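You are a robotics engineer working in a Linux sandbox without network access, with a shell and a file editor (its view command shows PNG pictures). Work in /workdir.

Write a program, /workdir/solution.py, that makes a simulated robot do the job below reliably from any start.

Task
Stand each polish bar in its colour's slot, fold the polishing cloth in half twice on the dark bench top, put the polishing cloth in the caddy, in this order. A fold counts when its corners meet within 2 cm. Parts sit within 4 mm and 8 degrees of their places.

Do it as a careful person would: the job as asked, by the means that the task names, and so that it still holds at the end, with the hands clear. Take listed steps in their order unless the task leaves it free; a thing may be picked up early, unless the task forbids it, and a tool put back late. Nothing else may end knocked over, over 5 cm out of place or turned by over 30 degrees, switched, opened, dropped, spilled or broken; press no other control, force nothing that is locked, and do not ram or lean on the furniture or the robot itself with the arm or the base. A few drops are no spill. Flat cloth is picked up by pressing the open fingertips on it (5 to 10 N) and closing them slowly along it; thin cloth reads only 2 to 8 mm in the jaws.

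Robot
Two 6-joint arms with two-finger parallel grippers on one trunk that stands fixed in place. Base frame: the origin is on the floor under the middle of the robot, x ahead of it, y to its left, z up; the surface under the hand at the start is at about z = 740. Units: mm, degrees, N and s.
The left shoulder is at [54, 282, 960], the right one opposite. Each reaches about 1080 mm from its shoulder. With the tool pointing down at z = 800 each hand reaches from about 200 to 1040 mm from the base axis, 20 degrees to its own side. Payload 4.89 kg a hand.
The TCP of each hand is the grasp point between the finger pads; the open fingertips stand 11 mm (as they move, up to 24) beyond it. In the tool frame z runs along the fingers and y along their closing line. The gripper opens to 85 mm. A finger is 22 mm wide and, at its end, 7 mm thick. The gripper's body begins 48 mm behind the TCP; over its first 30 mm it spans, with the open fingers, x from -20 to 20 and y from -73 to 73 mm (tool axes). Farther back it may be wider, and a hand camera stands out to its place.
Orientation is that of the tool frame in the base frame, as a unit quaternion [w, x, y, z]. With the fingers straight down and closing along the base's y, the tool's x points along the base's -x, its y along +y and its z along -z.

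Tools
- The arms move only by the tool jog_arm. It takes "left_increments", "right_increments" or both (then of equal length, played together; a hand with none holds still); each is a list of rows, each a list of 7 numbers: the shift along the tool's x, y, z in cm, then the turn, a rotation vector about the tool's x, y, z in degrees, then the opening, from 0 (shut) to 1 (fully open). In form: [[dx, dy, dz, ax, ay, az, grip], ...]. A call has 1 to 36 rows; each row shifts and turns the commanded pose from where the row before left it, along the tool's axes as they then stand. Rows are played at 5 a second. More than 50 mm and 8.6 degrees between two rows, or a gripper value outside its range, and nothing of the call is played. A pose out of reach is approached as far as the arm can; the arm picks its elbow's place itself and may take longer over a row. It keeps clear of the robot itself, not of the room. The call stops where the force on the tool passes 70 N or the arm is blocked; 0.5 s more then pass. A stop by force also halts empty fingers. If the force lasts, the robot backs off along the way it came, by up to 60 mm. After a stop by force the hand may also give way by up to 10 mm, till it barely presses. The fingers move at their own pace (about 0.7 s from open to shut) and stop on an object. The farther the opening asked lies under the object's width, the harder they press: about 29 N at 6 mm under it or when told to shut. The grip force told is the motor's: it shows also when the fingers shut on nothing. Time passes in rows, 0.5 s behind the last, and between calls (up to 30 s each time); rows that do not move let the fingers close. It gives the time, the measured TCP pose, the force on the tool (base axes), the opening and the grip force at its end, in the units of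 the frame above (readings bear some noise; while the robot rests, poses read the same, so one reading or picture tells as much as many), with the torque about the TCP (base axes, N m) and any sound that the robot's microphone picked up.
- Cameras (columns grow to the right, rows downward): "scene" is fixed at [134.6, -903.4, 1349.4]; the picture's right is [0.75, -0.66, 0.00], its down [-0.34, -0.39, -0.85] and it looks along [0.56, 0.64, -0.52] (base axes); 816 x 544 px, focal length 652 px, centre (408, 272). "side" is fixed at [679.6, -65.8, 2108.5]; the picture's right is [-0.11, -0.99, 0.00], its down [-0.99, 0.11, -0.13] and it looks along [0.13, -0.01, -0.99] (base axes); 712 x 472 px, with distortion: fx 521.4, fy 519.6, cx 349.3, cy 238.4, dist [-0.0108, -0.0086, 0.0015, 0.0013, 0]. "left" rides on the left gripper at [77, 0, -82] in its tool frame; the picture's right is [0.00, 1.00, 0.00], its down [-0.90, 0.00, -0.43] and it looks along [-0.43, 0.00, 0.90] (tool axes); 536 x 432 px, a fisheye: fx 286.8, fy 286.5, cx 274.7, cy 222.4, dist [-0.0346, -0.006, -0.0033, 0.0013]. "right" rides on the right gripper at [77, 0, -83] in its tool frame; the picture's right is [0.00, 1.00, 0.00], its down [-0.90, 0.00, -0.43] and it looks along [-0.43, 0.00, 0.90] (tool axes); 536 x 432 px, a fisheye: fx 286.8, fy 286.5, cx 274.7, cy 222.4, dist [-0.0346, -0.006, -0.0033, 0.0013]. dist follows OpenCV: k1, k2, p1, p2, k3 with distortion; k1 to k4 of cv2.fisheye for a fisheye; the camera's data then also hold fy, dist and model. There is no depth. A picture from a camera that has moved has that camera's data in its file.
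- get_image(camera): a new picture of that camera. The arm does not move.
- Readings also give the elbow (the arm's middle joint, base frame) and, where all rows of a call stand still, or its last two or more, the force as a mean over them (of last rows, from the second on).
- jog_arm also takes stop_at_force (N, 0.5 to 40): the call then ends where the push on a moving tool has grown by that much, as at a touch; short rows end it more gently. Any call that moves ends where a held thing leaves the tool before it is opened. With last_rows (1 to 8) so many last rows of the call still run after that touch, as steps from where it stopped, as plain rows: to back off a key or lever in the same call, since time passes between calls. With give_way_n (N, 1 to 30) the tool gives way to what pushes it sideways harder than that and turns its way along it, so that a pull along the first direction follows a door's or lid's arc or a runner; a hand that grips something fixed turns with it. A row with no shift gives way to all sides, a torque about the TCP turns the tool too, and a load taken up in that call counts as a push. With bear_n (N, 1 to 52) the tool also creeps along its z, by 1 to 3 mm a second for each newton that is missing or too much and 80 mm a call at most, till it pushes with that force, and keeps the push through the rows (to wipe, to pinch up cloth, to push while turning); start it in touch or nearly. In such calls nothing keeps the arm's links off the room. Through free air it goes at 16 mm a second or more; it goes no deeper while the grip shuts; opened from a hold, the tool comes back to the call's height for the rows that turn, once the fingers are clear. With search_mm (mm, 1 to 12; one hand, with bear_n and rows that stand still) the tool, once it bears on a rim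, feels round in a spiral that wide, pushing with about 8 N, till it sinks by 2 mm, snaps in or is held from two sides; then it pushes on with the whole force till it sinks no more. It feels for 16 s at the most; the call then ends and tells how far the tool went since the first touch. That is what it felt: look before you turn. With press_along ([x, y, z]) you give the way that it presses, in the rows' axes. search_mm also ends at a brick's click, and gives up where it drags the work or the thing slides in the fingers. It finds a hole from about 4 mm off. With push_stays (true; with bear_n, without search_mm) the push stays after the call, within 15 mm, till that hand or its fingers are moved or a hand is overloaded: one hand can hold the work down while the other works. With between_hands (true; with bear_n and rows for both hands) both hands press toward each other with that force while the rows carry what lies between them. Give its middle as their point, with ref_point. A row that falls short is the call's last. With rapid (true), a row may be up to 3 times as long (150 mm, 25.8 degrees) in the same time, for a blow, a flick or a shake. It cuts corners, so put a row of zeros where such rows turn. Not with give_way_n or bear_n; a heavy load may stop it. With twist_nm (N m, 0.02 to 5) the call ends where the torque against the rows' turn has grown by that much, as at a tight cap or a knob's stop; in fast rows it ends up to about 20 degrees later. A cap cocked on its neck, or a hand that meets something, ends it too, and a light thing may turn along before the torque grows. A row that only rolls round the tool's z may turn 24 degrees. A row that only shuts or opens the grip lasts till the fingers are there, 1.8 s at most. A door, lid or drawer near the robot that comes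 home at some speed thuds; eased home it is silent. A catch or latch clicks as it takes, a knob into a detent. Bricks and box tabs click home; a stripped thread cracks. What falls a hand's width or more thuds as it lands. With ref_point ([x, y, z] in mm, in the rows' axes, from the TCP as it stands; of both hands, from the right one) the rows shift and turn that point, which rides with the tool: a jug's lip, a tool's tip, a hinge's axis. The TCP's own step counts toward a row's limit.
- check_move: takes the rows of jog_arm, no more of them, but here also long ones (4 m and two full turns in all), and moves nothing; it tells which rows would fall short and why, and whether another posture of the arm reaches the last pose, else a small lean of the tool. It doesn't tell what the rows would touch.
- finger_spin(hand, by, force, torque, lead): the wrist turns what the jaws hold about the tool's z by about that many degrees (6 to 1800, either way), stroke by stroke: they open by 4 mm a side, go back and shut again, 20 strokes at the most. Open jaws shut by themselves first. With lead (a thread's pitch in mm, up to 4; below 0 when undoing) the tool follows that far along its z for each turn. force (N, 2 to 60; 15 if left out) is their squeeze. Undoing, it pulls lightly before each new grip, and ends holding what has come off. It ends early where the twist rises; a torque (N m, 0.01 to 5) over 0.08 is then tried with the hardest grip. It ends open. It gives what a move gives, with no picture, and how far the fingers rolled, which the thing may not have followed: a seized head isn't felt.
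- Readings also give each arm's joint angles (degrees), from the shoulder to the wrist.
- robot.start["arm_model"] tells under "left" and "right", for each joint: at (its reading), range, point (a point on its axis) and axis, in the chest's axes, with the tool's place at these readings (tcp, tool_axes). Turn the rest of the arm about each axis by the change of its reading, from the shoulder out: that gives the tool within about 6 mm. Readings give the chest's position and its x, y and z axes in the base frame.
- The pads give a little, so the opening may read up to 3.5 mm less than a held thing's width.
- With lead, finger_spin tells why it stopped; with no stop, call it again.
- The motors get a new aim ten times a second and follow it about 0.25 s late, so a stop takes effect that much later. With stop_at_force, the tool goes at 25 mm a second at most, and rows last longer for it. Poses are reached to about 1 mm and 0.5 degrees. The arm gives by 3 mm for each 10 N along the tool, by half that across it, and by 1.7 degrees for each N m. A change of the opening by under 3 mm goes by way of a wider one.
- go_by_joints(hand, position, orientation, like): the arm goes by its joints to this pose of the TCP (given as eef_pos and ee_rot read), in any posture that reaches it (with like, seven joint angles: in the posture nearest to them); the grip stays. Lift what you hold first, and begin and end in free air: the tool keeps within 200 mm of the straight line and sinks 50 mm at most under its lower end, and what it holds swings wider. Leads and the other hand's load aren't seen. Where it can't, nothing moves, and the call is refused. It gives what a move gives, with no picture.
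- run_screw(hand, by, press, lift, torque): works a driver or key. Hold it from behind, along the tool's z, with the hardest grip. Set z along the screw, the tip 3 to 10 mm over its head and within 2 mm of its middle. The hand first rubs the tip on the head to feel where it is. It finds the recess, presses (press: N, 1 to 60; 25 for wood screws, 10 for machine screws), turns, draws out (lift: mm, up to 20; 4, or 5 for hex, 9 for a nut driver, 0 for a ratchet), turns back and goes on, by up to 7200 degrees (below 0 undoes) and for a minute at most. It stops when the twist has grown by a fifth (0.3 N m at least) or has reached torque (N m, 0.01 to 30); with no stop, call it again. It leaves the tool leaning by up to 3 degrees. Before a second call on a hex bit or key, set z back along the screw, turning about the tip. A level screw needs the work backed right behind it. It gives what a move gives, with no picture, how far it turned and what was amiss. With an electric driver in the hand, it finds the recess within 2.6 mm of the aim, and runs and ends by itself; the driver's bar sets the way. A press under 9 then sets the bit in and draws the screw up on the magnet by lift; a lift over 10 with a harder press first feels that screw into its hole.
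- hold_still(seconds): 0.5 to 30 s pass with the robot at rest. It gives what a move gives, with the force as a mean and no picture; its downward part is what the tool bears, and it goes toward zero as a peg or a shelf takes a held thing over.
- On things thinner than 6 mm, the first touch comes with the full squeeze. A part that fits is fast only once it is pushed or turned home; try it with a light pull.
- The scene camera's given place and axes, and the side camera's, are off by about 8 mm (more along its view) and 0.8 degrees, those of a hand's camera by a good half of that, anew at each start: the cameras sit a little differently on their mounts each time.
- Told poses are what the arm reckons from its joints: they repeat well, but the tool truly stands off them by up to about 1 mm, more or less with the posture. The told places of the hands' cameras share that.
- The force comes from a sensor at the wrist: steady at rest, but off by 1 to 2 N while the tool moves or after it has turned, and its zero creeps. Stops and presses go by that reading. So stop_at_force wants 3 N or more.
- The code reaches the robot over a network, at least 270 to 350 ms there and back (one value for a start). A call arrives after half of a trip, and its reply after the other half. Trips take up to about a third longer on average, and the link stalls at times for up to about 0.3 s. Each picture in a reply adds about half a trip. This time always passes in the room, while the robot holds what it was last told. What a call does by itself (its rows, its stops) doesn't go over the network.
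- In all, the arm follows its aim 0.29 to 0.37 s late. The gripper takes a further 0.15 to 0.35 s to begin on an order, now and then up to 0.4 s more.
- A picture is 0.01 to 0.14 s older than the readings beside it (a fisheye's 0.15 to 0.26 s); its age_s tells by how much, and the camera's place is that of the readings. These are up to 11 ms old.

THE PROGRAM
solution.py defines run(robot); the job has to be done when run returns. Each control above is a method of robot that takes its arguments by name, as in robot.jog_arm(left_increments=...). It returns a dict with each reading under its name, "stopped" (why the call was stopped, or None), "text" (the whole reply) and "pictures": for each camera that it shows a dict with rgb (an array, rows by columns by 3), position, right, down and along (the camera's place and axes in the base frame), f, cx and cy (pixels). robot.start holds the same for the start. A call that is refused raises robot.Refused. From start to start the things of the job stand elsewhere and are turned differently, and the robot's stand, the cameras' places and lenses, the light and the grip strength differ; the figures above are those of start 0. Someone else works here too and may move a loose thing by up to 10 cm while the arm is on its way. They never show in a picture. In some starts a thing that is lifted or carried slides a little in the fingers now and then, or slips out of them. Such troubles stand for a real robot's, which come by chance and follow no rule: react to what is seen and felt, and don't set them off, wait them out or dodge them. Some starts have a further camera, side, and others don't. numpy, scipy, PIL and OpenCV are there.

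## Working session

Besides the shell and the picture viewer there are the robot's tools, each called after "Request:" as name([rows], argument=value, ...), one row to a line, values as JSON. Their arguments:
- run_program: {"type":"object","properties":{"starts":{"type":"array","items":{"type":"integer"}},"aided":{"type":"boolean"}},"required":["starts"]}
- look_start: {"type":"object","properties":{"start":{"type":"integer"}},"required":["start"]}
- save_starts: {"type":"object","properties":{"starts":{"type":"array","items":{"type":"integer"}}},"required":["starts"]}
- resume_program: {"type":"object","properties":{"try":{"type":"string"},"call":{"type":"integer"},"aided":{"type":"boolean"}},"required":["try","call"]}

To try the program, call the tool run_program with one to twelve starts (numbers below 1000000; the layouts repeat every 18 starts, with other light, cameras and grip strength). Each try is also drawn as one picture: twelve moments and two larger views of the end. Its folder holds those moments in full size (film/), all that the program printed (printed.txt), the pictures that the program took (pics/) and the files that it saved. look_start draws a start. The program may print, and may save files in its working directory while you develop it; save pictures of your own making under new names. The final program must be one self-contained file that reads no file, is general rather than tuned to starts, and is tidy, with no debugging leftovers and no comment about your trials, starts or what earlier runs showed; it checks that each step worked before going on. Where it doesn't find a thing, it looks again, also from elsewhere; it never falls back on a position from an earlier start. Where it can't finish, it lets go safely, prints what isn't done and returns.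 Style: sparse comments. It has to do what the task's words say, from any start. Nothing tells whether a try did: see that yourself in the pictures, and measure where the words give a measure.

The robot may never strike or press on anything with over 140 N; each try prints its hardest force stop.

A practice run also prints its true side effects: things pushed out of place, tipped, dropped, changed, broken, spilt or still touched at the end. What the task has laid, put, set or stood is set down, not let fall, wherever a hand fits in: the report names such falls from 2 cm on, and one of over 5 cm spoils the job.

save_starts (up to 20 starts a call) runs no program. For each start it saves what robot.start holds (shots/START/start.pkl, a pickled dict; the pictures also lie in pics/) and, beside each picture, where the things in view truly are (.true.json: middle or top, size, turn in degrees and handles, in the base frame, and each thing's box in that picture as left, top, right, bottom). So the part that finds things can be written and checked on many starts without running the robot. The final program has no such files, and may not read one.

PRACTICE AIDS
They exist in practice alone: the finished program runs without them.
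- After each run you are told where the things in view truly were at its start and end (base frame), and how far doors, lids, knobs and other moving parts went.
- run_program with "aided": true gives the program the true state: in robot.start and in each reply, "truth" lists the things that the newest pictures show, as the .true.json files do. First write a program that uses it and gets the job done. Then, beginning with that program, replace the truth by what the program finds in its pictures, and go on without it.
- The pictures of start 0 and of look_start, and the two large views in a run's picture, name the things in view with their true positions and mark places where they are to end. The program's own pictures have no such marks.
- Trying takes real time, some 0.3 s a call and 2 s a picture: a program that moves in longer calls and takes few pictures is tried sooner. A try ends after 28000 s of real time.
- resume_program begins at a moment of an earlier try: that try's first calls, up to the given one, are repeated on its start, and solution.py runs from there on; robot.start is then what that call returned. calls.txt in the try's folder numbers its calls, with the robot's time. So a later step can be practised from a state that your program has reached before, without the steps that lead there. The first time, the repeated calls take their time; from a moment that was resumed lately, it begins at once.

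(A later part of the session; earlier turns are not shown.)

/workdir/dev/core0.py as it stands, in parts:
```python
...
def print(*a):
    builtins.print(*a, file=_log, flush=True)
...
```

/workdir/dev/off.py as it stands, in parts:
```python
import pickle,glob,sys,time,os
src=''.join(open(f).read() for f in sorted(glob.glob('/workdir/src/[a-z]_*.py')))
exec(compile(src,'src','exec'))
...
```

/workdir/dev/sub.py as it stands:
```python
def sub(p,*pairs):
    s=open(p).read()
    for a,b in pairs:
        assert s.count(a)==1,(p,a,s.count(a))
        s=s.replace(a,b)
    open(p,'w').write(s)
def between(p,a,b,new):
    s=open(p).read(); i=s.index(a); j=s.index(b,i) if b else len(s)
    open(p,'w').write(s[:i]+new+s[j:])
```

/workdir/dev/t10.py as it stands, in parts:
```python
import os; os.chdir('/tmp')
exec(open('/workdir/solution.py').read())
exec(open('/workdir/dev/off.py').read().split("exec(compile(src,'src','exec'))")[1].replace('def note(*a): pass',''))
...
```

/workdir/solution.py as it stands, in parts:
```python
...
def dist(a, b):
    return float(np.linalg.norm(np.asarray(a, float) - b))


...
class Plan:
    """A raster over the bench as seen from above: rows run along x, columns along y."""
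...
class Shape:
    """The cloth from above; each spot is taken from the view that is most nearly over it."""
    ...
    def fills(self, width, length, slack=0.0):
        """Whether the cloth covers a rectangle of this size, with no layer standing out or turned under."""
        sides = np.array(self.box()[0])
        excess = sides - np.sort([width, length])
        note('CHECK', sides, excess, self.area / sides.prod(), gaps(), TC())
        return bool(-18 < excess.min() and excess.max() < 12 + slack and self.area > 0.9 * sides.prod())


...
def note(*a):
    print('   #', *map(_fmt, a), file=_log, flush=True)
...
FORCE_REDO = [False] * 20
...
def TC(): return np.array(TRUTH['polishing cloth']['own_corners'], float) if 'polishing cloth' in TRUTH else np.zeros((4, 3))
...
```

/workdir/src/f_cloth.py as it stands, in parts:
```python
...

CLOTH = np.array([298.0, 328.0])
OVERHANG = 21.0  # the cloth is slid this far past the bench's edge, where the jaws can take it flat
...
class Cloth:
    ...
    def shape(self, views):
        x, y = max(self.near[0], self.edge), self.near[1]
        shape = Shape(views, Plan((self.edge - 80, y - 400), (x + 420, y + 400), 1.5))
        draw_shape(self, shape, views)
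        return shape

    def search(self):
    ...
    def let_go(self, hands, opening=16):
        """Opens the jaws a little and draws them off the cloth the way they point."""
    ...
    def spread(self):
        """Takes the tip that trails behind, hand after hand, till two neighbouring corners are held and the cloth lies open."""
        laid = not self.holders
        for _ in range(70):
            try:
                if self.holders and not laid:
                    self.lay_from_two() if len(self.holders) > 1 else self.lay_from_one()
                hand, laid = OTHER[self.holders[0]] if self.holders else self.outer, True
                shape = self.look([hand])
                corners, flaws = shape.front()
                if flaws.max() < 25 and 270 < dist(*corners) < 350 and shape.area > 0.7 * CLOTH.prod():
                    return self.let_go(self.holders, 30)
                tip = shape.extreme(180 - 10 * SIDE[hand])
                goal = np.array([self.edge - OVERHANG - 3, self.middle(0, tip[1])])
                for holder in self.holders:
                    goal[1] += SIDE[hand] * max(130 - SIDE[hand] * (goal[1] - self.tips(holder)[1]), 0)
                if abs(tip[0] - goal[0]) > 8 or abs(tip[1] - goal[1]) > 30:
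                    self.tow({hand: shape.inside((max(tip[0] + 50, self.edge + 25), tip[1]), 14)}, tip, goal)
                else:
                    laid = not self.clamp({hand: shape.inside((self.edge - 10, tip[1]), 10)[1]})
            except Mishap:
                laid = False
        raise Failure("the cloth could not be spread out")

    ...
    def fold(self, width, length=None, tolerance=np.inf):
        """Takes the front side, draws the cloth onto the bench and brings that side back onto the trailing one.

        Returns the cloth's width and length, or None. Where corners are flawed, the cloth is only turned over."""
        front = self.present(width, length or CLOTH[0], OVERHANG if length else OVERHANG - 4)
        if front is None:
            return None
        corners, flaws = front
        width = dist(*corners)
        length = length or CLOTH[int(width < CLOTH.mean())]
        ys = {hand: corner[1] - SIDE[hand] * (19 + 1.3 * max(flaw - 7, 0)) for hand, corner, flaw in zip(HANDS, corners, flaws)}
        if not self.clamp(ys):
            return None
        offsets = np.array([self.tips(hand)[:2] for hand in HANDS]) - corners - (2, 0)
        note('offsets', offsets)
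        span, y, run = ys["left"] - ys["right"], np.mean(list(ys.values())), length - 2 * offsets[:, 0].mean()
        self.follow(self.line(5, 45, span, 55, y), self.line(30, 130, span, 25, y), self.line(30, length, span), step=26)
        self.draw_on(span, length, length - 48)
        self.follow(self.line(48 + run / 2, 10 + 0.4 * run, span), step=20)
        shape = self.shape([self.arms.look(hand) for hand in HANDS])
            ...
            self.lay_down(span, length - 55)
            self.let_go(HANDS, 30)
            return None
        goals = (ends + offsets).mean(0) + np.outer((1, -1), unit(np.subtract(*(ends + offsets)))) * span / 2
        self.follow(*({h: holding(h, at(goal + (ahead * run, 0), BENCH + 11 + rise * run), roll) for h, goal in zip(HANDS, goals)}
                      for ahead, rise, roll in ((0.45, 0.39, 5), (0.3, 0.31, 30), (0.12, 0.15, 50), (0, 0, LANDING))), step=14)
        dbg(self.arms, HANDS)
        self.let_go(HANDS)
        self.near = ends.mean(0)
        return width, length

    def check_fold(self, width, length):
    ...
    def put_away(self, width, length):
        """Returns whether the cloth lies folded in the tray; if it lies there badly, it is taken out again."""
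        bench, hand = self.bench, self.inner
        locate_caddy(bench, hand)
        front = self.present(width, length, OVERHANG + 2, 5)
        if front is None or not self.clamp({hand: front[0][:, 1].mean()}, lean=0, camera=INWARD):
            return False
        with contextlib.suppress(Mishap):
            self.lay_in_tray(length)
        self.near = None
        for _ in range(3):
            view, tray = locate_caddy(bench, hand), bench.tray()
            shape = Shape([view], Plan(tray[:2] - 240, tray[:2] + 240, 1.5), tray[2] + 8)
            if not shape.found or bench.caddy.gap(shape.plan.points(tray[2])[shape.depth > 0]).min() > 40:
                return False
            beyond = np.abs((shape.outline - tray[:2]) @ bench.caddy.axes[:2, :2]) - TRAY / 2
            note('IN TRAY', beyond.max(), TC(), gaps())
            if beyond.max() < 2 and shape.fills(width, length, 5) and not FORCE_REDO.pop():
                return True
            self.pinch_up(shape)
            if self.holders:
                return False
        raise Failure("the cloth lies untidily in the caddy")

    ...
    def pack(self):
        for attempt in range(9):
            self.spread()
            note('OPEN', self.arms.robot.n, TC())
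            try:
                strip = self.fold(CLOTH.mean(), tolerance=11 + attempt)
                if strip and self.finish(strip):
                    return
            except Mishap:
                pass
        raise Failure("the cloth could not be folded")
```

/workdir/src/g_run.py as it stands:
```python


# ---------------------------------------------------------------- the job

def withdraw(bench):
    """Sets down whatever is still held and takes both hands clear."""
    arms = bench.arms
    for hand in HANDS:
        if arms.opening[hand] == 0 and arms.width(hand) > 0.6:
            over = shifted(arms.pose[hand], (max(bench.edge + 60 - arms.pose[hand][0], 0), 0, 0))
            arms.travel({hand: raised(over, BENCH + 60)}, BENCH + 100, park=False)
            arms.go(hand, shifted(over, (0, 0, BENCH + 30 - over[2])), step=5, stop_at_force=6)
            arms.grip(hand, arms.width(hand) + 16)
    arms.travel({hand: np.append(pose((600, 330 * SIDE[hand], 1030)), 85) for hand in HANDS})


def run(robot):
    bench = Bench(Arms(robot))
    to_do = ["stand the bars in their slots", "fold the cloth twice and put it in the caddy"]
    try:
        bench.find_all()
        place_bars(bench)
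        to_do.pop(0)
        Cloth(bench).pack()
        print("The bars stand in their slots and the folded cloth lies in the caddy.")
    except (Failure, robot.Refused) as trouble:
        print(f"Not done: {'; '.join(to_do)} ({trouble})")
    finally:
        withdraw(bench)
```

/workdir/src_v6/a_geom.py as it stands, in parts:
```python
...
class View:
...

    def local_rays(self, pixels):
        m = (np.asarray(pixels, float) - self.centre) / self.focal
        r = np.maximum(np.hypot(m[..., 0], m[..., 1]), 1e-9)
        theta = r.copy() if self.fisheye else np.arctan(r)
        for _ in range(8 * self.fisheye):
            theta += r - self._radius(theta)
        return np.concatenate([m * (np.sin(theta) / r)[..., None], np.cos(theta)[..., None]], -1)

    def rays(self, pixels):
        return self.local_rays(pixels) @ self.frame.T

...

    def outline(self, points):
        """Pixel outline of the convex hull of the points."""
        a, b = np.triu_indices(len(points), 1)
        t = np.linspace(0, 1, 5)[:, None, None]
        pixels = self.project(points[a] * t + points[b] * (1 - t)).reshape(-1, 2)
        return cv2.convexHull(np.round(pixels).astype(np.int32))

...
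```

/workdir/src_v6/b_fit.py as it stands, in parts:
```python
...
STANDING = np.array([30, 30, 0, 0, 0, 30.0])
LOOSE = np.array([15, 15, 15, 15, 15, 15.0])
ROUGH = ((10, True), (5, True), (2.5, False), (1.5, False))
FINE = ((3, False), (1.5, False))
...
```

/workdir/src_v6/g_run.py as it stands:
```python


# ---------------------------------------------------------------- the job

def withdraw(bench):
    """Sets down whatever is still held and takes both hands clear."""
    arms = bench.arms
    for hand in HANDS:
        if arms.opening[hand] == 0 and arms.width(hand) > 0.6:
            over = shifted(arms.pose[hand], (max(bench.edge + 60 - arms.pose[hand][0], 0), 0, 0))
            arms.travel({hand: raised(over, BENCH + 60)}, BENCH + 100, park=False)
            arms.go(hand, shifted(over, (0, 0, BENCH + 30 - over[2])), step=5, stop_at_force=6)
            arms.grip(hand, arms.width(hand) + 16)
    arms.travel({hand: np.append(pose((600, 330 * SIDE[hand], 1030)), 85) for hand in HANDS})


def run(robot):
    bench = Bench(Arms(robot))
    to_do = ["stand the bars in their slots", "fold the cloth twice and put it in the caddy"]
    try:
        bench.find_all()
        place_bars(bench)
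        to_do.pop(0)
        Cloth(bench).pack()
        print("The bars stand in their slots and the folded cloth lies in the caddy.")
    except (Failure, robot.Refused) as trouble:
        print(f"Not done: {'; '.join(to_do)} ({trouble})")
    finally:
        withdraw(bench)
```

```bash
cd /workdir; cat src/d_bars.py
```

```text
# ---------------------------------------------------------------- the bench and what is on it

SURVEY = ((720, 470, 1050, 0, 0), (720, 170, 1050, 0, 0), (800, 230, 930, 75, 0), (800, 330, 930, -75, 0),
          (760, 300, 900, 0, 30), (740, 300, 1000, 0, -15))
LEANS = (0, 8, 14, 18, 22, 26)


class Bench:
    def __init__(self, arms):
        self.arms, self.edge, self.caddy, self.slots, self.bars, self.views = arms, None, None, {}, {}, []

    def things(self, but=None):
        return [self.caddy] + [bar for name, bar in self.bars.items() if name != but]

    def slot(self, name, lift=0.0):
        return self.caddy.world([SLOT_X, self.slots[name], CADDY_FLOOR + (BAR[2] - CADDY[2]) / 2 + lift])

    def tray(self):
        return self.caddy.world([TRAY_X, 0, CADDY_FLOOR - CADDY[2] / 2])

    def caddy_hand(self):
        return HANDS[int(self.caddy.centre[1] < 0)]

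    def slotted(self, name):
        return name in self.bars and dist(self.bars[name].centre, self.slot(name)) < 8

    def move_caddy(self, caddy):
        names, self.caddy = [name for name in COLOURS if self.slotted(name)], caddy
        self.bars.update({name: make_bar(name, self.slot(name), caddy.axes) for name in names})

    def survey(self, stations=SURVEY, offset=(0, 0, 0)):
        self.views = []
        for x, y, z, yaw, lean in stations:
            goals = {hand: np.append(shifted(pose((x, y - 620 * (hand == "right"), z), yaw, lean), offset), 85) for hand in HANDS}
            self.arms.travel(goals)
            self.views += [self.arms.look(hand) for hand in HANDS]

    def find_all(self):
        for offset in ((0, 0, 0), (-40, 60, 40), (20, -60, 20)):
            self.survey(offset=offset)
            if self.make_out():
                return
        raise Failure("the caddy was not found")

    def make_out(self):
        """Fits the caddy, the bars and the cameras' mounts to the survey; returns whether the caddy fits."""
        views, self.bars = self.views, {}
        self.caddy = find_caddy(views)
        if self.caddy is None:
            return False
        for name in COLOURS:
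            self.bars.update({name: bar for bar in find_bar(views, name, self.things())[:1]})
        fit_boxes(views, self.things(), errors=self.arms.errors, stages=((12, True),) + ROUGH)
        for name in COLOURS:
            if name not in self.bars or self.bars[name].quality < 0.8:
                self.bars.pop(name, None)
                look_for_bar(self, name, views)
        fit_boxes(views, self.things(), errors=self.arms.errors, stages=FINE)
        self.slots, self.edge = slot_colours(views, self.caddy), find_edge(views)
        for view in views:
            view.forget()
        return self.caddy.quality > GOOD_FIT

    def bare(self, points):
        """Whether the survey showed bare bench top at all of these points."""
        return agreement(self.views, "bench", points[..., None, :]).min(-1) > 0.35


def hand_points(opening):
    """Points on the fingers, the gripper's body and the camera, in the tool frame."""
    w, tip = opening / 2, tip_length(opening)
    finger = np.vstack([box_points((-11, 0, 11), (w, w + 7), (tip,)), box_points((-11, 0, 11), (w + 13,), (tip - 10, tip - 25)),
                        box_points((-16, 16), (w + 26,), (-25,)), box_points((-20, 20), (35, 73), (-48,))])
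    return np.vstack([finger, finger * [1, -1, 1], box_points((55, 77, 99), (-22, 0, 22), (-65, -100))])


def clearance(p, opening, things):
    points = p[:3] + hand_points(opening) @ tool(*p[3:6]).T
    gaps = [points[:, 2].min() - BENCH + 4]
    for thing in things:
        gap = thing.gap(points)
        if thing.name == "wood":
            inside = TRAY / 2 - np.abs(thing.local(points)[:, :2] - (TRAY_X, 0))
            gap = np.maximum(gap, np.minimum(inside.min(1), points[:, 2] - BENCH - CADDY_FLOOR + 4))
        gaps.append(gap.min())
    return min(gaps)


def stands(bar):
    return abs(bar.axes[2, 2]) > 0.9


class Grasp:
    """A way to hold a bar: across its side of the given size, with the tool at this yaw and lean."""

    def __init__(self, hand, bar, side, yaw, lean, depth):
        self.hand, self.side, self.depth, self.size, self.opening = hand, side, depth, BAR[side], BAR[side] + 16
        along, tip = tool(yaw, lean)[:, 2], tip_length(self.size)
        if stands(bar):
            point = bar.centre + UP * (BAR[2] - depth) / 2 - along * (tip + depth / 2 / along[2])
        else:
            low = bar.corners()[:, 2].min() + 4 + 11 * abs(np.sin(np.radians(lean)))
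            point = at(bar.centre - 6 * np.sign(lean) * heading(yaw), low) - along * tip
        self.pose = pose(point, yaw, lean)
        self.hover = shifted(self.pose, (0, 0, 60 if stands(bar) else 90))
        self.hold(bar, self.pose)

    def hold(self, bar, p):
        axes = tool(*p[3:])
        self.offset, self.axes = (bar.centre - p[:3]) @ axes, axes.T @ bar.axes

    def bar_at(self, name, p):
        axes = tool(*p[3:])
        bar = make_bar(name, p[:3] + axes @ self.offset, axes @ self.axes)
        bar.frame = axes
        return bar

    def upright_at(self, centre, yaw):
        """The tool pose that stands the held bar there, with the jaws' faces along that yaw."""
        long = self.axes[:, 2]
        leans = [wrap(np.degrees(np.arctan2(-s * long[0], -s * long[2]))) for s in (1, -1)]
        lean = min(leans, key=abs)
        return pose(centre - tool(yaw, lean) @ self.offset, yaw, lean)


def cloth_beside(bench, bar, side):
    """How much cloth stands where the fingers would take this side of the bar, from 0 to 1."""
    spots = box_points((-13, -6, 0, 6, 13), [s * (BAR[side] / 2 + k) for s in (-1, 1) for k in (3, 7, 12)], [BAR[2] / 2 - 19])
    return within_cloth(bench.views, bar.world(spots[:, [1 - side, side, 2]]), bench.things()).mean() if stands(bar) else 0


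def grasps(bench, bar):
    """All grasps within reach and with room for the hand, the easiest first."""
    options = []
    for side in (side for side in (1, 0) if abs(bar.axes[2, side]) < 0.5):
        cloth = cloth_beside(bench, bar, side)
        for hand, flip, lean in itertools.product(HANDS, (90, -90), LEANS if stands(bar) else (25, 38, -52, -65)):
            yaw = wrap(bearing(bar.axes[:, side]) + flip)
            grasp = Grasp(hand, bar, side, yaw, lean, 9 if cloth > 0.15 else 15)
            if reaches(hand, grasp.pose, grasp.hover):
                room = clearance(grasp.pose, grasp.opening, bench.things(bar.name))
                twist = abs(yaw - bearing(bar.centre - SHOULDER[hand]))
                grasp.risk = 6 * max(8 - room, 0) + 200 * max(cloth - 0.15, 0)
                grasp.cost = grasp.risk + twist / 10 + abs(lean) / 3 + abs(bar.centre[1] - SHOULDER[hand][1]) / 50
                options += [grasp] * bool(room > 0)
    return sorted(options, key=lambda grasp: grasp.cost)


def slot_yaw(bench, name, grasp):
    """The yaw at which this grasp takes the bar into its slot, or None."""
    for yaw in sorted((wrap(bench.caddy.yaw + flip) for flip in (0, 180)), key=abs):
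        if grasp.side == 1 and reaches(grasp.hand, *(grasp.upright_at(bench.slot(name, lift), yaw) for lift in (0, 82))):
            return yaw
    return None


def direct_grasp(bench, bar):
    options = grasps(bench, bar) if stands(bar) else []
    safe = (grasp for grasp in options if grasp.risk < options[0].risk + 20)
    return next((grasp for grasp in safe if slot_yaw(bench, bar.name, grasp) is not None), None)


def stopover(bench, bar, grasp):
    """A pose that stands the held bar on bare bench, where a hand can take it on to its slot."""
    things = bench.things(bar.name)
    spots = Plan((660, -560), (920, 420), 30).points(BENCH).reshape(-1, 3)
    spots = spots[bench.bare(spots[:, None] + box_points((-35, 0, 35), (-35, 0, 35), [0]))]
    room = np.min([thing.gap(spots + 20 * UP) for thing in things], 0)
    cost = np.linalg.norm(spots - bar.centre, axis=1) + 8 * np.maximum(80 - room, 0) + 2 * np.maximum(spots[:, 0] - 760, 0)
    for spot in spots[np.argsort(cost)][:150]:
        for yaw in sorted((0, 45, -45, 90, -90), key=lambda a: abs(a - grasp.pose[3])):
            goal = grasp.upright_at(spot + UP * BAR[2] / 2, yaw)
            if reaches(grasp.hand, goal, shifted(goal, (0, 0, 90))) and clearance(goal, grasp.opening, things) > 12:
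                if direct_grasp(bench, grasp.bar_at(bar.name, goal)):
                    return goal
    return None


def plan_bar(bench, name):
    """A grasp, and a stopover if that grasp cannot take the bar to its slot."""
    bar = bench.bars[name]
    grasp = direct_grasp(bench, bar)
    if grasp:
        return grasp, None
    for grasp in grasps(bench, bar)[:6]:
        goal = stopover(bench, bar, grasp)
        if goal is not None:
            return grasp, goal
    return None, None


# ---------------------------------------------------------------- the bars

GOOD_FIT = 0.5


def look_for_bar(bench, name, views, near=None):
    """Fits the bar anew from these views, standing or lying; returns whether it was found."""
    others, best, best_score = bench.things(name), None, 0.3
    for rests in (RESTS[:1], RESTS[1:]):
        if best_score > 0.65:
            break
        for bar in find_bar(views, name, others, near, rests)[:3]:
            fit = refit_bar(views, bar, others, (0, 90, 45, 135))
            if fit.quality > GOOD_FIT + 0.1 and fit.quality * bar.quality > best_score:
                best, best_score = fit, fit.quality * bar.quality
    note('found', best, best_score)
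    if best:
        bench.bars[name] = best
    return best is not None


def search_bar(bench, name, hand=None, near=None):
    """Looks round the place where the bar was last, then over the whole bench."""
    arms = bench.arms
    bench.bars.pop(name, None)
    if hand:
        views = []
        for side in (-1, 1):
            azimuth = bearing(near - SHOULDER[hand]) + 30 * side
            goal = pose(at(near - 90 * heading(azimuth), 960), azimuth, 5)
            arms.travel({hand: np.append(arms.route(hand, goal)[1], 85)})
            views.append(arms.look(hand))
        if look_for_bar(bench, name, views, near):
            return True
    for offset in ((0, 0, 0), (40, -70, 0)):
        bench.survey(offset=offset)
        if look_for_bar(bench, name, bench.views):
            return True
    return False


def holds_bar(arms, grasp):
    return abs(arms.width(grasp.hand) - grasp.size + 1) < 4


def pick_bar(bench, name, grasp):
    """Returns the grasp as it was made once the bar is held and lifted, else None."""
    arms, hand, bar = bench.arms, grasp.hand, bench.bars[name]
    arms.travel({hand: np.append(grasp.hover, 70)})
    fit = refit_bar([arms.look(hand)], bar, bench.things(name), (0, 25, -25))
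    note('refit', fit, bar)
    if fit.quality > GOOD_FIT:
        bench.bars[name] = fit
        yaw = grasp.pose[3] + wrap(bearing(fit.axes[:, grasp.side]) + 90 - grasp.pose[3], 180)
        grasp = Grasp(hand, fit, grasp.side, yaw, grasp.pose[4], grasp.depth)
        if dist(fit.centre, bar.centre) > 12 or reach_margin(hand, grasp.pose) < -5:
            return None
        arms.go(hand, np.append(grasp.hover, grasp.opening), shifted(grasp.pose, (0, 0, 26 if stands(fit) else 44)), step=25)
        if not arms.go(hand, grasp.pose, step=5, stop_at_force=8):
            arms.grip(hand, 0)
            if holds_bar(arms, grasp):
                arms.go(hand, shifted(arms.pose[hand], (0, 0, 12)), grasp.hover, step=20)
                if holds_bar(arms, grasp):
                    return grasp
            else:
                arms.grip(hand, grasp.opening)
        arms.go(hand, grasp.hover)
    search_bar(bench, name, hand, bar.centre)
    return None


def check_hold(bench, name, grasp):
    """Measures how the bar sits in the fingers; returns the view, or None if the bar is gone."""
    arms, hand = bench.arms, grasp.hand
    if not holds_bar(arms, grasp):
        return None
    view = arms.look(hand)
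    fits = []
    for span, swing in ((3, 0), (20, 24)):
        fit = grasp.bar_at(name, arms.pose[hand])
        snap(view, fit, (), [(x, 0, z, 0, a, 0) for x in np.linspace(-span, span, min(2 * span + 1, 21))
                             for z in range(-2, 15) for a in range(-swing, swing + 1, 3)])
        fit_boxes([view], [fit], stages=FINE, freedom=np.array([2, 1, 2, 0, swing / 12, 0]))
        note('hold', fit, ((fit.centre - grasp.bar_at(name, arms.pose[hand]).centre) @ arms.axes(hand)).round(1))
        fits.append(fit)
    bar = fits[fits[1].quality > fits[0].quality + 0.2]
    if bar.quality > GOOD_FIT:
        grasp.hold(bar, arms.pose[hand])
    return view


def release_bar(arms, grasp, gap):
    arms.grip(grasp.hand, grasp.size + gap)
    arms.go(grasp.hand, shifted(arms.pose[grasp.hand], (0, 0, 25)), step=10)
    arms.go(grasp.hand, arms.route(grasp.hand, arms.pose[grasp.hand])[0])


def stand_bar(bench, name, grasp, goal):
    arms, hand = bench.arms, grasp.hand
    centre = grasp.bar_at(name, goal).centre
    arms.travel({hand: shifted(goal, (0, 0, 45))}, height=TRAVEL_Z + 15, step=32)
    if check_hold(bench, name, grasp) is None:
        return False
    goal = grasp.upright_at(centre, goal[3])
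    arms.go(hand, shifted(goal, (0, 0, 45)), shifted(goal, (0, 0, 10)), step=20)
    arms.go(hand, shifted(goal, (0, 0, -4)), step=5, stop_at_force=5)
    held = holds_bar(arms, grasp)
    bench.bars[name] = grasp.bar_at(name, goal)
    release_bar(arms, grasp, 16)
    return held


def track_caddy(bench, view, leeway, *held):
    """Refines the caddy's place from one view; returns whether it is still within the leeway."""
    fit, others = make_caddy(bench.caddy.centre, bench.caddy.yaw), [*bench.bars.values(), *held]
    snap(view, fit, others, [(x, y, 0, 0, 0, a) for x in range(-6, 7, 2) for y in range(-6, 7, 2) for a in (-1.5, 0, 1.5)])
    fit_boxes([view], [fit], others, stages=FINE)
    note('caddy', fit, bench.caddy)
    if fit.quality < GOOD_FIT or dist(fit.centre, bench.caddy.centre) > leeway:
        return False
    bench.move_caddy(fit)
    return True


def locate_caddy(bench, hand):
    """Looks at the caddy from above and, if it is no longer in its place, from round about; returns the first view."""
    arms, views = bench.arms, []
    for x, y, z in ((-25, 0, 965), (-90, 130, 1030), (-90, -130, 1030), (40, 0, 1030)):
        goal = pose(at(bench.caddy.centre + (x, y, 0), z), 0, 4)
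        arms.travel({hand: np.append(arms.route(hand, goal)[1], 85 * (arms.opening[hand] > 0))})
        views.append(arms.look(hand))
        if len(views) == 1 and track_caddy(bench, views[0], 12):
            return views[0]
    caddy = find_caddy(views)
    if caddy is None:
        raise Failure("the caddy was lost from sight")
    fit_boxes(views, [caddy])
    note('RELOCATED', caddy)
    bench.move_caddy(caddy)
    return views[0]


def tipped(p, pivot, degrees):
    """The pose swung about its closing line through the pivot."""
    swing = turn(-degrees * heading(p[3] + 90))
    return pose(pivot + swing @ (p[:3] - pivot), p[3], p[4] + degrees)


def slot_bar(bench, name, grasp):
    """Takes the held bar into its slot as far as the fingers fit, after a miss with one edge first; returns whether it got in."""
    arms, hand = bench.arms, grasp.hand
    yaw, depth = slot_yaw(bench, name, grasp), CADDY[2] - CADDY_FLOOR
    bench.bars.pop(name)
    crowded = any(dist(bar.centre, bench.slot(name)) < 50 for bar in bench.bars.values())

    def above(lift, ahead=0.0, aside=0.0):
        angle = yaw + wrap(bench.caddy.yaw - yaw, 180)
        return grasp.upright_at(bench.slot(name, lift) + ahead * heading(angle) + aside * heading(angle + 90), angle)

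    arms.travel({hand: above(depth + 52)}, height=TRAVEL_Z + 10, step=32)
    for attempt, (tilt, aside) in enumerate(((0, 0), (14, 0), (14, 1.3), (14, -1.3), (14, 0), (14, 2.6), (14, -2.6))):
        view = check_hold(bench, name, grasp)
        if view and (attempt == 4 or not track_caddy(bench, view, 4, grasp.bar_at(name, arms.pose[hand]))):
            locate_caddy(bench, hand)
            arms.travel({hand: above(depth + 52)}, step=32)
            view = check_hold(bench, name, grasp)
        if view is None:
            return False
        entered = above(depth - 6, -tilt / 10, aside)
        edge = bench.slot(name, depth - BAR[2] / 2) - SLOT[0] / 2 * heading(entered[3])
        entry = shifted(tipped(entered, edge, tilt), tilt / 2 * heading(entered[3]))
        fingertips = above(0)[:3] + tip_length(grasp.size) * tool(*above(0)[3:])[:, 2]
        lift = max(bench.slot(name, BAR[2] / 2)[2] - 2 - fingertips[2], 0) if crowded else -3
        arms.go(hand, shifted(entry, 45 * UP), shifted(entry, 16 * UP), step=20)
        righting = [tipped(entered, edge, angle) for angle in range(tilt, -1, -7)]
        arms.go(hand, shifted(entry, 12 * UP), entry, *righting, above(lift, 0, aside), step=5, spin=3, stop_at_force=6)
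        short = arms.pose[hand][2] - above(0)[2]
        note('short', short, lift)
        if short < depth - 11 and holds_bar(arms, grasp):
            release_bar(arms, grasp, 4.5)
            return in_slot(bench, name, arms.look(hand))
        arms.go(hand, shifted(arms.pose[hand], 25 * UP), above(depth + 30), step=15)
    stand_bar(bench, name, grasp, grasp.upright_at(bench.tray() + UP * BAR[2] / 2, yaw))
    return False


def in_slot(bench, name, view):
    bar = make_bar(name, bench.slot(name), bench.caddy.axes)
    snap(view, bar, bench.things(name), [(x, y, 0, 0, 0, 0) for x in (-2, 0, 2) for y in (-2, 0, 2)])
    fit_boxes([view], [bar], bench.things(name), stages=FINE, freedom=np.array([2, 2, 0, 0, 0, 0]))
    note('in slot', bar)
    if bar.quality > GOOD_FIT and dist(bar.centre, bench.slot(name)) < 5.5:
        bench.bars[name] = make_bar(name, bench.slot(name), bench.caddy.axes)
        return True
    return False


def place_bar(bench, name):
    """Returns whether the bar stands in its slot; it is picked up anew wherever it has slipped to."""
    arms = bench.arms
    if name not in bench.bars:
        search_bar(bench, name)
    for _ in range(8):
        if name not in bench.bars or bench.slotted(name):
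            break
        bar, (grasp, goal) = bench.bars[name], plan_bar(bench, name)
        if grasp is None:
            break
        grasp = pick_bar(bench, name, grasp)
        if grasp and not (slot_bar(bench, name, grasp) if goal is None else stand_bar(bench, name, grasp, goal)):
            here = arms.pose[grasp.hand][:3]
            search_bar(bench, name, grasp.hand, here + unit(bar.centre - here) * min(dist(bar.centre, here), 70))
    return bench.slotted(name)


def place_bars(bench):
    for _ in range(3):
        for name in COLOURS:
            note('=====', name)
            if not place_bar(bench, name):
                bench.bars.pop(name, None)
        view = locate_caddy(bench, bench.caddy_hand())
        for name in [name for name in bench.bars if not in_slot(bench, name, view)]:
            search_bar(bench, name, bench.caddy_hand(), bench.slot(name))
        if all(map(bench.slotted, COLOURS)):
            return
    raise Failure("not in its slot: " + ", ".join(name for name in COLOURS if not bench.slotted(name)))
```

```bash
cd /workdir; python3 dev/rep.py 028; python3 - <<'P'
import glob,re
for d in sorted(glob.glob('runs/02[5-8]_start*')):
    try: L=open(d+'/log.txt').read().split('\n')
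    except: continue
    for l in L:
        if '# ends' in l:
            m=re.search(r'\]\] \[(.*?)\] (\S+) (\S+)',l); print(d[5:], 'ends flaws',m[1],'w',m[2],'e',m[3])
        if '# CHECK' in l:
            m=re.search(r'CHECK (\[.*?\]) (\[.*?\]) (\S+)',l); g=sorted(int(x) for x in re.findall(r'\d\d:(\d+)',l)); print('      check',m[1],m[2],m[3],g)
P
```

```text
1014 n=440 slip@25 f:None f:black slip@54 f:None f:black slip@110 f:brown slip@243 SLIP@243 s298 s208 OPEN303 ... e4/10 C(6.7,8.4 0.96 g5) ... e3/2 C(0.3,1.5 0.97 g12) C(-0.1,1.2 0.96 g9) ... TRAY-16.1 C(0.7,2.3 0.98 g10)
1015 n=342 f:white s305 s233 OPEN213 ... e7/2 C(5.6,6.1 0.96 g12) ... e1/3 C(1.3,1.8 0.95 g12) C(3.5,0.9 0.95 g11) .. TRAY-18.8 C(1.8,4.6 0.96 g12)
1016 n=316 slip@85 f:blue s373 s258 OPEN185 UNTANGLE@186 ... e6/1 C(6.4,6.9 0.97 g9) ... e3/2 C(-1.8,2.8 0.97 g12) C(-0.3,1.8 0.96 g13) .. TRAY-10.9 C(-0.3,8.8 0.94 g10)
1017 n=382 f:red slip@25 f:black slip@81 f:white s354 s274 OPEN245 ... e4/1 C(7.2,8.7 0.96 g5) ... e0/1 C(0.4,-0.4 0.97 g8) C(1.0,0.9 0.96 g8) ... TRAY-15.5 C(-0.1,5.1 0.96 g11)
1018 n=603 f:brown slip@43 f:brown slip@135 f:red s346 s218 OPEN242 ... e7/4 C(6.5,12.6 0.97 g10) s264 s267 s281 s321 s270 s310 s277 s311 s272 s296 s287 s351 Traceback@603
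1020 n=338 s325 s238 OPEN209 ... e3/5 C(6.6,8.4 0.97 g3) ... e2/4 C(1.3,3.8 0.96 g11) C(2.0,3.9 0.96 g12) .. TRAY-10.1 C(2.4,11.2 0.95 g14)
1022 n=305 f:black f:brown s376 s267 OPEN176 .. e5/7 C(8.2,11.8 0.96 g6) ... e2/2 C(-0.0,1.3 0.97 g9) C(-0.3,0.8 0.97 g9) ... TRAY-10.1 C(1.2,8.2 0.95 g9)
1024 n=335 s323 s260 OPEN198 ... e6/0 C(6.4,8.6 0.97 g6) ... e3/4 C(0.7,3.1 0.96 g10) slip@293 C(0.7,3.7 0.96 g11) ... TRAY-17.4 C(2.0,7.5 0.95 g9)
025_start1001 ends flaws 6.7, 2.9 w 332.47 e 331.96
      check [152.0, 339.5] [3.0, 7.0] 0.96 [6, 9, 331, 331, 332, 332]
025_start1001 ends flaws 6.8, 2.6 w 146.63 e 146.10
      check [151.0, 169.5] [4.4, -0.2] 0.97 [4, 7, 8, 8, 9, 11]
      check [150.3, 170.1] [3.6, 0.3] 0.97 [5, 7, 8, 8, 9, 11]
      check [155.7, 172.6] [9.1, 2.9] 0.95 [6, 6, 7, 9, 9, 10]
025_start1005 ends flaws 3.1, 0.4 w 293.18 e 292.29
      check [170.8, 297.2] [6.8, 4.0] 0.97 [3, 7, 292, 293, 293, 294]
025_start1005 ends flaws 3.1, 4.2 w 166.86 e 168.25
      check [149.0, 171.2] [0.4, 4.3] 0.96 [3, 4, 8, 8, 9, 11]
      check [148.4, 171.3] [-0.2, 4.5] 0.96 [4, 5, 8, 9, 9, 11]
      check [153.0, 172.5] [4.4, 5.6] 0.93 [8, 9, 10, 11, 17, 19]
025_start1008 ends flaws 4.5, 1.5 w 295.04 e 288.56
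      check [170.8, 298.9] [6.8, 3.9] 0.97 [5, 5, 291, 293, 293, 295]
025_start1008 ends flaws 2.7, 2.8 w 169.02 e 160.34
      check [148.3, 170.4] [-1.2, 1.4] 0.96 [6, 8, 9, 11, 12, 13]
      check [151.3, 169.1] [1.8, 0.0] 0.96 [5, 8, 9, 10, 12, 13]
      check [153.0, 171.2] [3.5, 2.2] 0.93 [8, 11, 14, 17, 17, 24]
025_start1009 ends flaws 6.4, 4.0 w 296.79 e 293.23
      check [171.1, 301.5] [7.1, 4.8] 0.97 [2, 10, 289, 290, 292, 293]
025_start1009 ends flaws 2.9, 2.5 w 169.65 e 170.74
      check [149.1, 173.5] [-1.6, 3.8] 0.96 [4, 4, 9, 10, 11, 12]
      check [150.8, 172.8] [0.0, 3.1] 0.96 [4, 5, 10, 10, 12, 13]
      check [150.0, 178.5] [-0.8, 8.8] 0.94 [4, 5, 8, 10, 10, 13]
025_start1010 ends flaws 4.6, 3.3 w 293.75 e 290.75
      check [169.5, 298.5] [5.5, 4.7] 0.97 [2, 9, 290, 290, 292, 292]
025_start1010 ends flaws 0.7, 3.1 w 169.28 e 168.81
      check [149.6, 170.7] [0.3, 1.4] 0.96 [3, 4, 8, 9, 9, 10]
      check [150.3, 170.1] [1.0, 0.8] 0.96 [2, 3, 7, 8, 9, 9]
      check [150.2, 177.3] [1.0, 8.0] 0.94 [4, 6, 7, 8, 8, 10]
025_start1011 ends flaws 4.1, 2.6 w 293.09 e 291.08
      check [170.3, 299.0] [6.3, 5.9] 0.96 [3, 6, 289, 290, 293, 294]
025_start1011 ends flaws 3.1, 2.7 w 166.83 e 166.98
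      check [148.8, 167.8] [-0.7, 1.0] 0.97 [2, 4, 8, 9, 9, 10]
      check [150.0, 168.9] [0.5, 2.1] 0.96 [3, 4, 9, 9, 10, 11]
      check [150.2, 176.5] [0.7, 9.6] 0.95 [5, 5, 7, 8, 9, 12]
025_start1012 ends flaws 4.5, 2.9 w 291.03 e 290.18
025_start1012 ends flaws 4.9, 1.9 w 292.80 e 296.57
      check [169.5, 299.2] [5.5, 6.4] 0.97 [3, 6, 291, 291, 295, 295]
025_start1012 ends flaws 2.7, 3.0 w 167.65 e 167.22
      check [149.3, 169.5] [-0.3, 1.9] 0.97 [2, 4, 9, 10, 10, 11]
      check [150.3, 169.7] [0.7, 2.0] 0.97 [3, 4, 8, 9, 10, 11]
      check [150.2, 173.8] [0.6, 6.2] 0.97 [3, 6, 9, 9, 11, 13]
025_start1013 ends flaws 4.6, 2.7 w 329.16 e 326.79
028_start1014 ends flaws 4.3, 9.5 w 290.26 e 289.06
      check [170.7, 298.6] [6.7, 8.4] 0.96 [3, 5, 286, 287, 289, 290]
028_start1014 ends flaws 2.7, 1.6 w 168.64 e 167.67
      check [149.6, 170.2] [0.3, 1.5] 0.97 [2, 5, 9, 10, 11, 12]
      check [149.2, 169.8] [-0.1, 1.2] 0.96 [2, 4, 8, 8, 9, 9]
      check [150.0, 170.9] [0.7, 2.3] 0.98 [4, 4, 7, 8, 8, 10]
028_start1015 ends flaws 7.2, 2.5 w 293.35 e 288.98
      check [169.6, 299.5] [5.6, 6.1] 0.96 [3, 12, 284, 287, 290, 293]
028_start1015 ends flaws 1.3, 2.8 w 167.86 e 164.22
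      check [151.0, 169.7] [1.3, 1.8] 0.95 [4, 4, 4, 9, 12, 12]
      check [153.3, 168.8] [3.5, 0.9] 0.95 [3, 4, 4, 8, 11, 11]
      check [151.5, 172.5] [1.8, 4.6] 0.96 [4, 4, 5, 7, 11, 12]
028_start1016 ends flaws 6.1, 0.6 w 293.80 e 292.32
      check [170.4, 300.7] [6.4, 6.9] 0.97 [2, 9, 289, 290, 293, 294]
028_start1016 ends flaws 3.2, 2.3 w 169.74 e 169.27
      check [148.5, 172.5] [-1.8, 2.8] 0.97 [3, 5, 9, 10, 12, 12]
      check [150.0, 171.5] [-0.3, 1.8] 0.96 [4, 5, 9, 10, 11, 13]
      check [150.0, 178.5] [-0.3, 8.8] 0.94 [2, 4, 9, 10, 10, 10]
028_start1017 ends flaws 4.2, 1.0 w 290.69 e 292.51
      check [171.2, 299.4] [7.2, 8.7] 0.96 [3, 5, 288, 290, 293, 295]
028_start1017 ends flaws 0.5, 1.3 w 169.39 e 164.51
      check [150.1, 169.0] [0.4, -0.4] 0.97 [3, 5, 6, 7, 7, 8]
      check [150.7, 170.3] [1.0, 0.9] 0.96 [3, 4, 6, 6, 7, 8]
      check [149.6, 174.5] [-0.1, 5.1] 0.96 [2, 3, 8, 9, 10, 11]
028_start1018 ends flaws 7.1, 4.4 w 287.52 e 295.74
      check [170.5, 300.1] [6.5, 12.6] 0.97 [2, 10, 289, 291, 291, 293]
028_start1020 ends flaws 2.7, 5.2 w 288.79 e 292.79
      check [170.6, 297.2] [6.6, 8.4] 0.97 [2, 3, 289, 290, 290, 291]
028_start1020 ends flaws 2.5, 4.3 w 165.73 e 165.98
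      check [149.9, 169.5] [1.3, 3.8] 0.96 [2, 2, 9, 10, 10, 11]
      check [150.6, 169.6] [2.0, 3.9] 0.96 [2, 3, 11, 11, 12, 12]
      check [151.0, 176.9] [2.4, 11.2] 0.95 [2, 4, 11, 12, 12, 14]
028_start1022 ends flaws 4.8, 6.6 w 285.91 e 296.92
      check [172.2, 297.7] [8.2, 11.8] 0.96 [4, 6, 288, 290, 291, 293]
028_start1022 ends flaws 2.2, 2.2 w 167.30 e 165.82
      check [148.8, 168.6] [-0.0, 1.3] 0.97 [4, 5, 6, 6, 6, 9]
      check [148.6, 168.1] [-0.3, 0.8] 0.97 [5, 5, 5, 8, 8, 9]
      check [150.0, 175.5] [1.2, 8.2] 0.95 [2, 5, 7, 7, 9, 9]
028_start1024 ends flaws 5.9, 0.4 w 287.46 e 289.36
      check [170.4, 296.1] [6.4, 8.6] 0.97 [5, 6, 290, 290, 290, 290]
028_start1024 ends flaws 3.4, 3.7 w 167.85 e 167.75
      check [148.8, 171.0] [0.7, 3.1] 0.96 [3, 5, 8, 9, 9, 10]
      check [148.7, 171.5] [0.7, 3.7] 0.96 [4, 6, 8, 9, 9, 11]
      check [150.0, 175.4] [2.0, 7.5] 0.95 [4, 5, 6, 7, 8, 9]
```

```bash
cd /workdir; python3 - <<'P'
import re,itertools,numpy as np,ast
L=open('runs/028_start1018/log.txt').read().split('\n'); C=None; w=''
for l in L:
    m=re.match(r'\[(\d+)\] look \w+ (.*)',l)
    if m and int(m[1])>280:
        c=ast.literal_eval(m[2]); 
        if c: C=np.array(c[0][0],float)
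    if C is None: continue
    if '# shape' in l:
        print(l.strip()[2:30], ' '.join(f'{i}{j}:{np.linalg.norm(C[i]-C[j]):.0f}' for i,j in itertools.combinations(range(4),2)))
    if 'INTOOL' in l or 'stretched' in l: print('     ',l.strip()[2:].replace(', ',','))
P
grep -l bear_n runs/*/log.txt
```

```text
shape 284 49.43 0.51 rss 259 01:291 02:293 03:10 12:2 13:289 23:291
shape 286 49.08 0.51 rss 260 01:291 02:293 03:10 12:2 13:289 23:291
shape 293 49.89 0.51 rss 260 01:293 02:294 03:8 12:2 13:291 23:292
      INTOOL left 3 [-1.6,-0.1,4.5] 0 [-6.0,1.1,-4.1] w 2.40
shape 303 40.45 0.32 rss 260 01:235 02:193 03:8 12:46 13:234 23:192
shape 305 39.09 0.32 rss 260 01:236 02:194 03:8 12:46 13:234 23:191
shape 312 39.58 0.37 rss 260 01:264 02:211 03:7 12:54 13:259 23:206
      INTOOL right 1 [-15.2,5.5,33.2] 2 [-41.3,-6.5,59.5] w 3.30
      stretched 264.08
shape 327 34.53 0.32 rss 260 01:232 02:275 03:58 12:48 13:241 23:279
shape 329 32.46 0.32 rss 260 01:233 02:275 03:59 12:48 13:241 23:279
shape 336 30.36 0.30 rss 260 01:230 02:272 03:70 12:48 13:235 23:270
      INTOOL left 3 [49.5,21.3,69.3] 0 [56.9,49.5,132.5] w 2.40
      stretched 267.58
shape 351 30.04 0.26 rss 260 01:210 02:235 03:103 12:44 13:234 23:271
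shape 353 27.00 0.26 rss 260 01:209 02:235 03:103 12:45 13:233 23:271
shape 360 36.17 0.38 rss 260 01:223 02:214 03:89 12:99 13:270 23:288
      INTOOL right 2 [3.6,-1.4,24.5] 1 [22.4,-61.6,102.4] w 2.40
      stretched 281.21
shape 375 49.67 0.48 rss 260 01:293 02:296 03:10 12:13 13:296 23:298
shape 377 48.93 0.48 rss 260 01:293 02:296 03:10 12:13 13:296 23:298
shape 384 49.68 0.48 rss 260 01:293 02:295 03:11 12:13 13:295 23:297
      INTOOL left 0 [0.8,1.0,8.3] 3 [0.1,0.3,2.0] w 2.40
      stretched 321.71
shape 399 24.26 0.23 rss 260 01:274 02:264 03:8 12:10 13:275 23:265
shape 401 22.64 0.23 rss 260 01:274 02:264 03:8 12:10 13:276 23:266
shape 408 39.06 0.39 rss 260 01:271 02:256 03:10 12:23 13:275 23:260
      INTOOL right 1 [7.1,1.6,21.6] 2 [-11.6,1.5,9.5] w 4.40
      stretched 270.72
shape 423 47.99 0.46 rss 260 01:275 02:262 03:55 12:21 13:270 23:256
shape 425 47.08 0.46 rss 260 01:275 02:263 03:55 12:21 13:270 23:256
shape 432 47.68 0.45 rss 260 01:274 02:260 03:55 12:20 13:268 23:254
      INTOOL left 3 [27.8,56.7,84.1] 0 [46.8,50.4,135.8] w 4.00
      stretched 310.36
shape 447 25.44 0.24 rss 260 01:252 02:250 03:63 12:12 13:260 23:255
shape 449 23.42 0.24 rss 260 01:252 02:250 03:63 12:12 13:260 23:255
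shape 456 34.60 0.35 rss 260 01:245 02:249 03:32 12:12 13:277 23:280
      INTOOL right 2 [63.6,-57.0,112.4] 1 [61.5,-61.2,120.1] w 7.70
      stretched 277.33
shape 471 48.48 0.45 rss 260 01:278 02:289 03:23 12:21 13:283 23:295
shape 473 46.89 0.45 rss 260 01:278 02:289 03:23 12:21 13:283 23:295
shape 480 49.13 0.44 rss 260 01:278 02:295 03:17 12:21 13:275 23:293
      INTOOL left 3 [4.3,0.9,3.0] 0 [5.9,1.4,1.2] w 2.40
      stretched 311.81
shape 495 35.50 0.33 rss 260 01:271 02:276 03:2 12:8 13:270 23:275
shape 497 33.55 0.33 rss 260 01:271 02:276 03:2 12:8 13:270 23:275
shape 504 37.69 0.37 rss 260 01:265 02:287 03:3 12:23 13:264 23:286
      INTOOL right 1 [-4.9,2.0,33.9] 2 [16.0,1.0,23.3] w 3.50
      stretched 272.36
shape 519 39.73 0.37 rss 260 01:270 02:293 03:41 12:23 13:264 23:287
shape 521 38.44 0.37 rss 260 01:270 02:293 03:41 12:23 13:264 23:287
shape 528 44.14 0.44 rss 260 01:278 02:301 03:55 12:25 13:260 23:284
      INTOOL left 3 [36.9,51.1,90.1] 0 [66.2,54.2,137.9] w 2.40
      stretched 296.42
shape 543 22.85 0.24 rss 260 01:236 02:261 03:52 12:26 13:242 23:267
shape 545 21.75 0.24 rss 260 01:236 02:261 03:52 12:26 13:242 23:267
shape 552 27.66 0.28 rss 260 01:220 02:241 03:37 12:22 13:239 23:260
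      INTOOL right 1 [17.0,-17.2,62.4] 2 [36.0,-23.7,52.1] w 4.00
      stretched 287.52
shape 567 49.53 0.45 rss 260 01:291 02:306 03:21 12:41 13:274 23:288
shape 569 47.92 0.45 rss 260 01:291 02:306 03:21 12:41 13:274 23:288
shape 576 47.78 0.44 rss 260 01:288 02:313 03:24 12:87 13:266 23:290
      INTOOL left 3 [-14.9,0.9,19.2] 0 [0.2,1.0,-1.9] w 1.50
      stretched 351.61
shape 591 63.61 0.63 rss 260 01:276 02:390 03:299 12:159 13:140 23:289
shape 598 63.64 0.63 rss 260 01:273 02:378 03:301 12:158 13:141 23:290
      INTOOL right 3 [-8.6,0.5,0.5] 1 [83.4,-38.7,97.6] w 1.50
runs/007_start0/log.txt
runs/007_start3/log.txt
runs/007_start4/log.txt
runs/007_start5/log.txt
runs/007_start7/log.txt
runs/007_start8/log.txt
runs/025_start1001/log.txt
```

```bash
cd /workdir; cp -r src src_v7; python3 - <<'P'
exec(open('dev/sub.py').read())
sub('src/f_cloth.py',
("CLOTH = np.array([298.0, 328.0])","CLOTH = np.array([296.0, 332.0])"),
('''        """Takes the tip that trails behind, hand after hand, till two neighbouring corners are held and the cloth lies open."""
        laid = not self.holders
        for _ in range(70):
''','''        """Takes the tip that trails behind, hand after hand, till two neighbouring corners are held and the cloth lies open.

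        Layers that lie neatly on each other are taken as one, so it may come to lie halved; then its size is returned."""
        laid = not self.holders
        for _ in range(100):
'''),
('''                if flaws.max() < 25 and 270 < dist(*corners) < 350 and shape.area > 0.7 * CLOTH.prod():
                    return self.let_go(self.holders, 30)
''','''                halved = [(a, b) for a, b in (CLOTH, CLOTH[::-1]) if self.holders and shape.fills(a, b / 2, -2)]
                if halved or (flaws.max() < 25 and 270 < dist(*corners) < 350 and shape.area > 0.7 * CLOTH.prod()):
                    self.let_go(self.holders, 30)
                    return halved[0] if halved else None
'''),
('''        width = dist(*corners)
        length = length or CLOTH[int(width < CLOTH.mean())]
''','''        width = dist(*corners)
        size = (width, length) if length else tuple(CLOTH if width < CLOTH.mean() else CLOTH[::-1])
        length = size[1]
'''),
('''        self.near = ends.mean(0)
        return width, length
''','''        self.near = ends.mean(0)
        return size
'''),
('''            self.spread()
            note('OPEN', self.arms.robot.n, TC())
            try:
                strip = self.fold(CLOTH.mean(), tolerance=11 + attempt)
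''','''            strip = self.spread()
            note('OPEN', self.arms.robot.n, TC(), strip)
            try:
                strip = strip or self.fold(CLOTH.mean(), tolerance=11 + attempt)
'''),
)
sub('src/g_run.py',("    except (Failure, robot.Refused) as trouble:","    except Exception as trouble:"))
P
cat > dev/prod.py <<'P'
import glob,re,ast
s=''.join(open(p).read() for p in sorted(glob.glob('/workdir/src/[a-z]_*.py')))
s=re.sub(r'(?m)^\s*?[ ]*(note|dbg|draw_shape)\(.*\)\n(?=.|\n)', lambda m:'' if m.group(0).count('\n')==1 else m.group(0), s) if 0 else s
out=[l for l in s.split('\n') if not re.match(r'\s*(note|dbg|draw_shape)\(',l)]
s='\n'.join(out).replace(' and not FORCE_REDO.pop()','').replace(' and not FORCE_CHECK.pop()','')
s=s.replace('''        shape = Shape(views, Plan((self.edge - 80, y - 400), (x + 420, y + 400), 1.5))
        return shape
''','''        return Shape(views, Plan((self.edge - 80, y - 400), (x + 420, y + 400), 1.5))
''')
t=ast.parse(s)
open('/workdir/solution.py','w').write(s)
names=[n.id for n in ast.walk(t) if isinstance(n,ast.Name) and isinstance(n.ctx,ast.Load)]+[n.attr for n in ast.walk(t) if isinstance(n,ast.Attribute) and isinstance(n.ctx,ast.Load)]
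defs={n.name for n in ast.walk(t) if isinstance(n,(ast.FunctionDef,ast.ClassDef))}|{n.id for n in ast.walk(t) if isinstance(n,ast.Name) and isinstance(n.ctx,ast.Store)}|{n.attr for n in ast.walk(t) if isinstance(n,ast.Attribute) and isinstance(n.ctx,ast.Store)}
args={a.arg for n in ast.walk(t) if isinstance(n,ast.arguments) for a in n.args+n.kwonlyargs+[x for x in (n.vararg,n.kwarg) if x]}
imps={(a.asname or a.name) for n in ast.walk(t) if isinstance(n,(ast.Import,ast.ImportFrom)) for a in n.names}
import builtins
print('unused',sorted((defs|imps)-set(names)))
print('undefined',sorted({n.id for n in ast.walk(t) if isinstance(n,ast.Name)}-defs-args-imps-set(dir(builtins))))
for f in ast.walk(t):
    if isinstance(f,ast.FunctionDef):
        st={n.id for n in ast.walk(f) if isinstance(n,ast.Name) and isinstance(n.ctx,ast.Store)}|{a.arg for a in f.args.args}
        ld={n.id for n in ast.walk(f) if isinstance(n,ast.Name) and isinstance(n.ctx,ast.Load)}
        if st-ld-{'_','self'}: print('unused local',f.name,st-ld-{'_','self'})
print(len(s.split('\n')),'lines; longest',max(map(len,s.split('\n'))), 'over 130:',sum(len(l)>130 for l in s.split('\n')))
P
sed -i '/if 0 else s/d' dev/prod.py; python3 dev/prod.py; grep -n "TC()\|gaps()\|note(\|FORCE" solution.py
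```

```text
unused ['LOOSE', '_', '__init__', 'on_level']
undefined ['trouble']
1547 lines; longest 140 over 130: 6
551:        self._note(robot.start, {})
554:    def _note(self, reply, near_yaws):
588:            self._note(reply, {hand: (self.pose[hand][3] + yaws[hand][part[-1]]) / 2 for hand in paths})
```

```bash
cd /workdir; python3 - <<'P'
exec(open('dev/sub.py').read())
s=open('src/a_geom.py').read()
i=s.index('    def local_rays'); j=s.index('    def outline')
open('dev/rays.txt','w').write(s[i:j])
between('src/a_geom.py','    def local_rays','    def outline','')
sub('src/b_fit.py',("LOOSE = np.array([15, 15, 15, 15, 15, 15.0])\n",""))
P
python3 dev/prod.py; awk 'length>130 {print FILENAME": "FNR": "$0}' src/*.py | grep -v "note("; grep -ln "on_level\|\.rays" dev/*.py
```

```text
unused ['_', '__init__']
undefined ['trouble']
1531 lines; longest 140 over 130: 6
src/f_cloth.py: 110:                 poses[hand] = holding(hand, (max(x, self.edge + 14), y, BENCH + z[hand]), 0, opening, (t - 0.5) * turned, 0, camera)
src/f_cloth.py: 164:         self.follow(self.line(-70, length + 25, span), self.line(-70, 130, span), self.line(far, 110, span, TRAILING / 2), step=26)
src/f_cloth.py: 177:             self.follow({hand: holding(hand, here + (10, 0, 70), 40)}, {hand: holding(hand, at(here + (50, 0, 0), BENCH + 300))}, step=30)
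src/f_cloth.py: 178:         self.follow(*({hand: holding(hand, at(start + t * run, BENCH + 450 - 370 * t), TRAILING * t)} for t in (0, 0.33, 0.67, 1)), step=30)
src/f_cloth.py: 295:             self.tow({hand: shape.centre + SIDE[hand] * back @ (115 * self.side, 42) for hand in HANDS}, shape.centre, goal, degrees)
src/f_cloth.py: 337:         self.follow(held(before(120, 70), 35), held(before(55, 64), 30), held(before(12, 38), 30), held(before(0, 20), 26), step=12)
```

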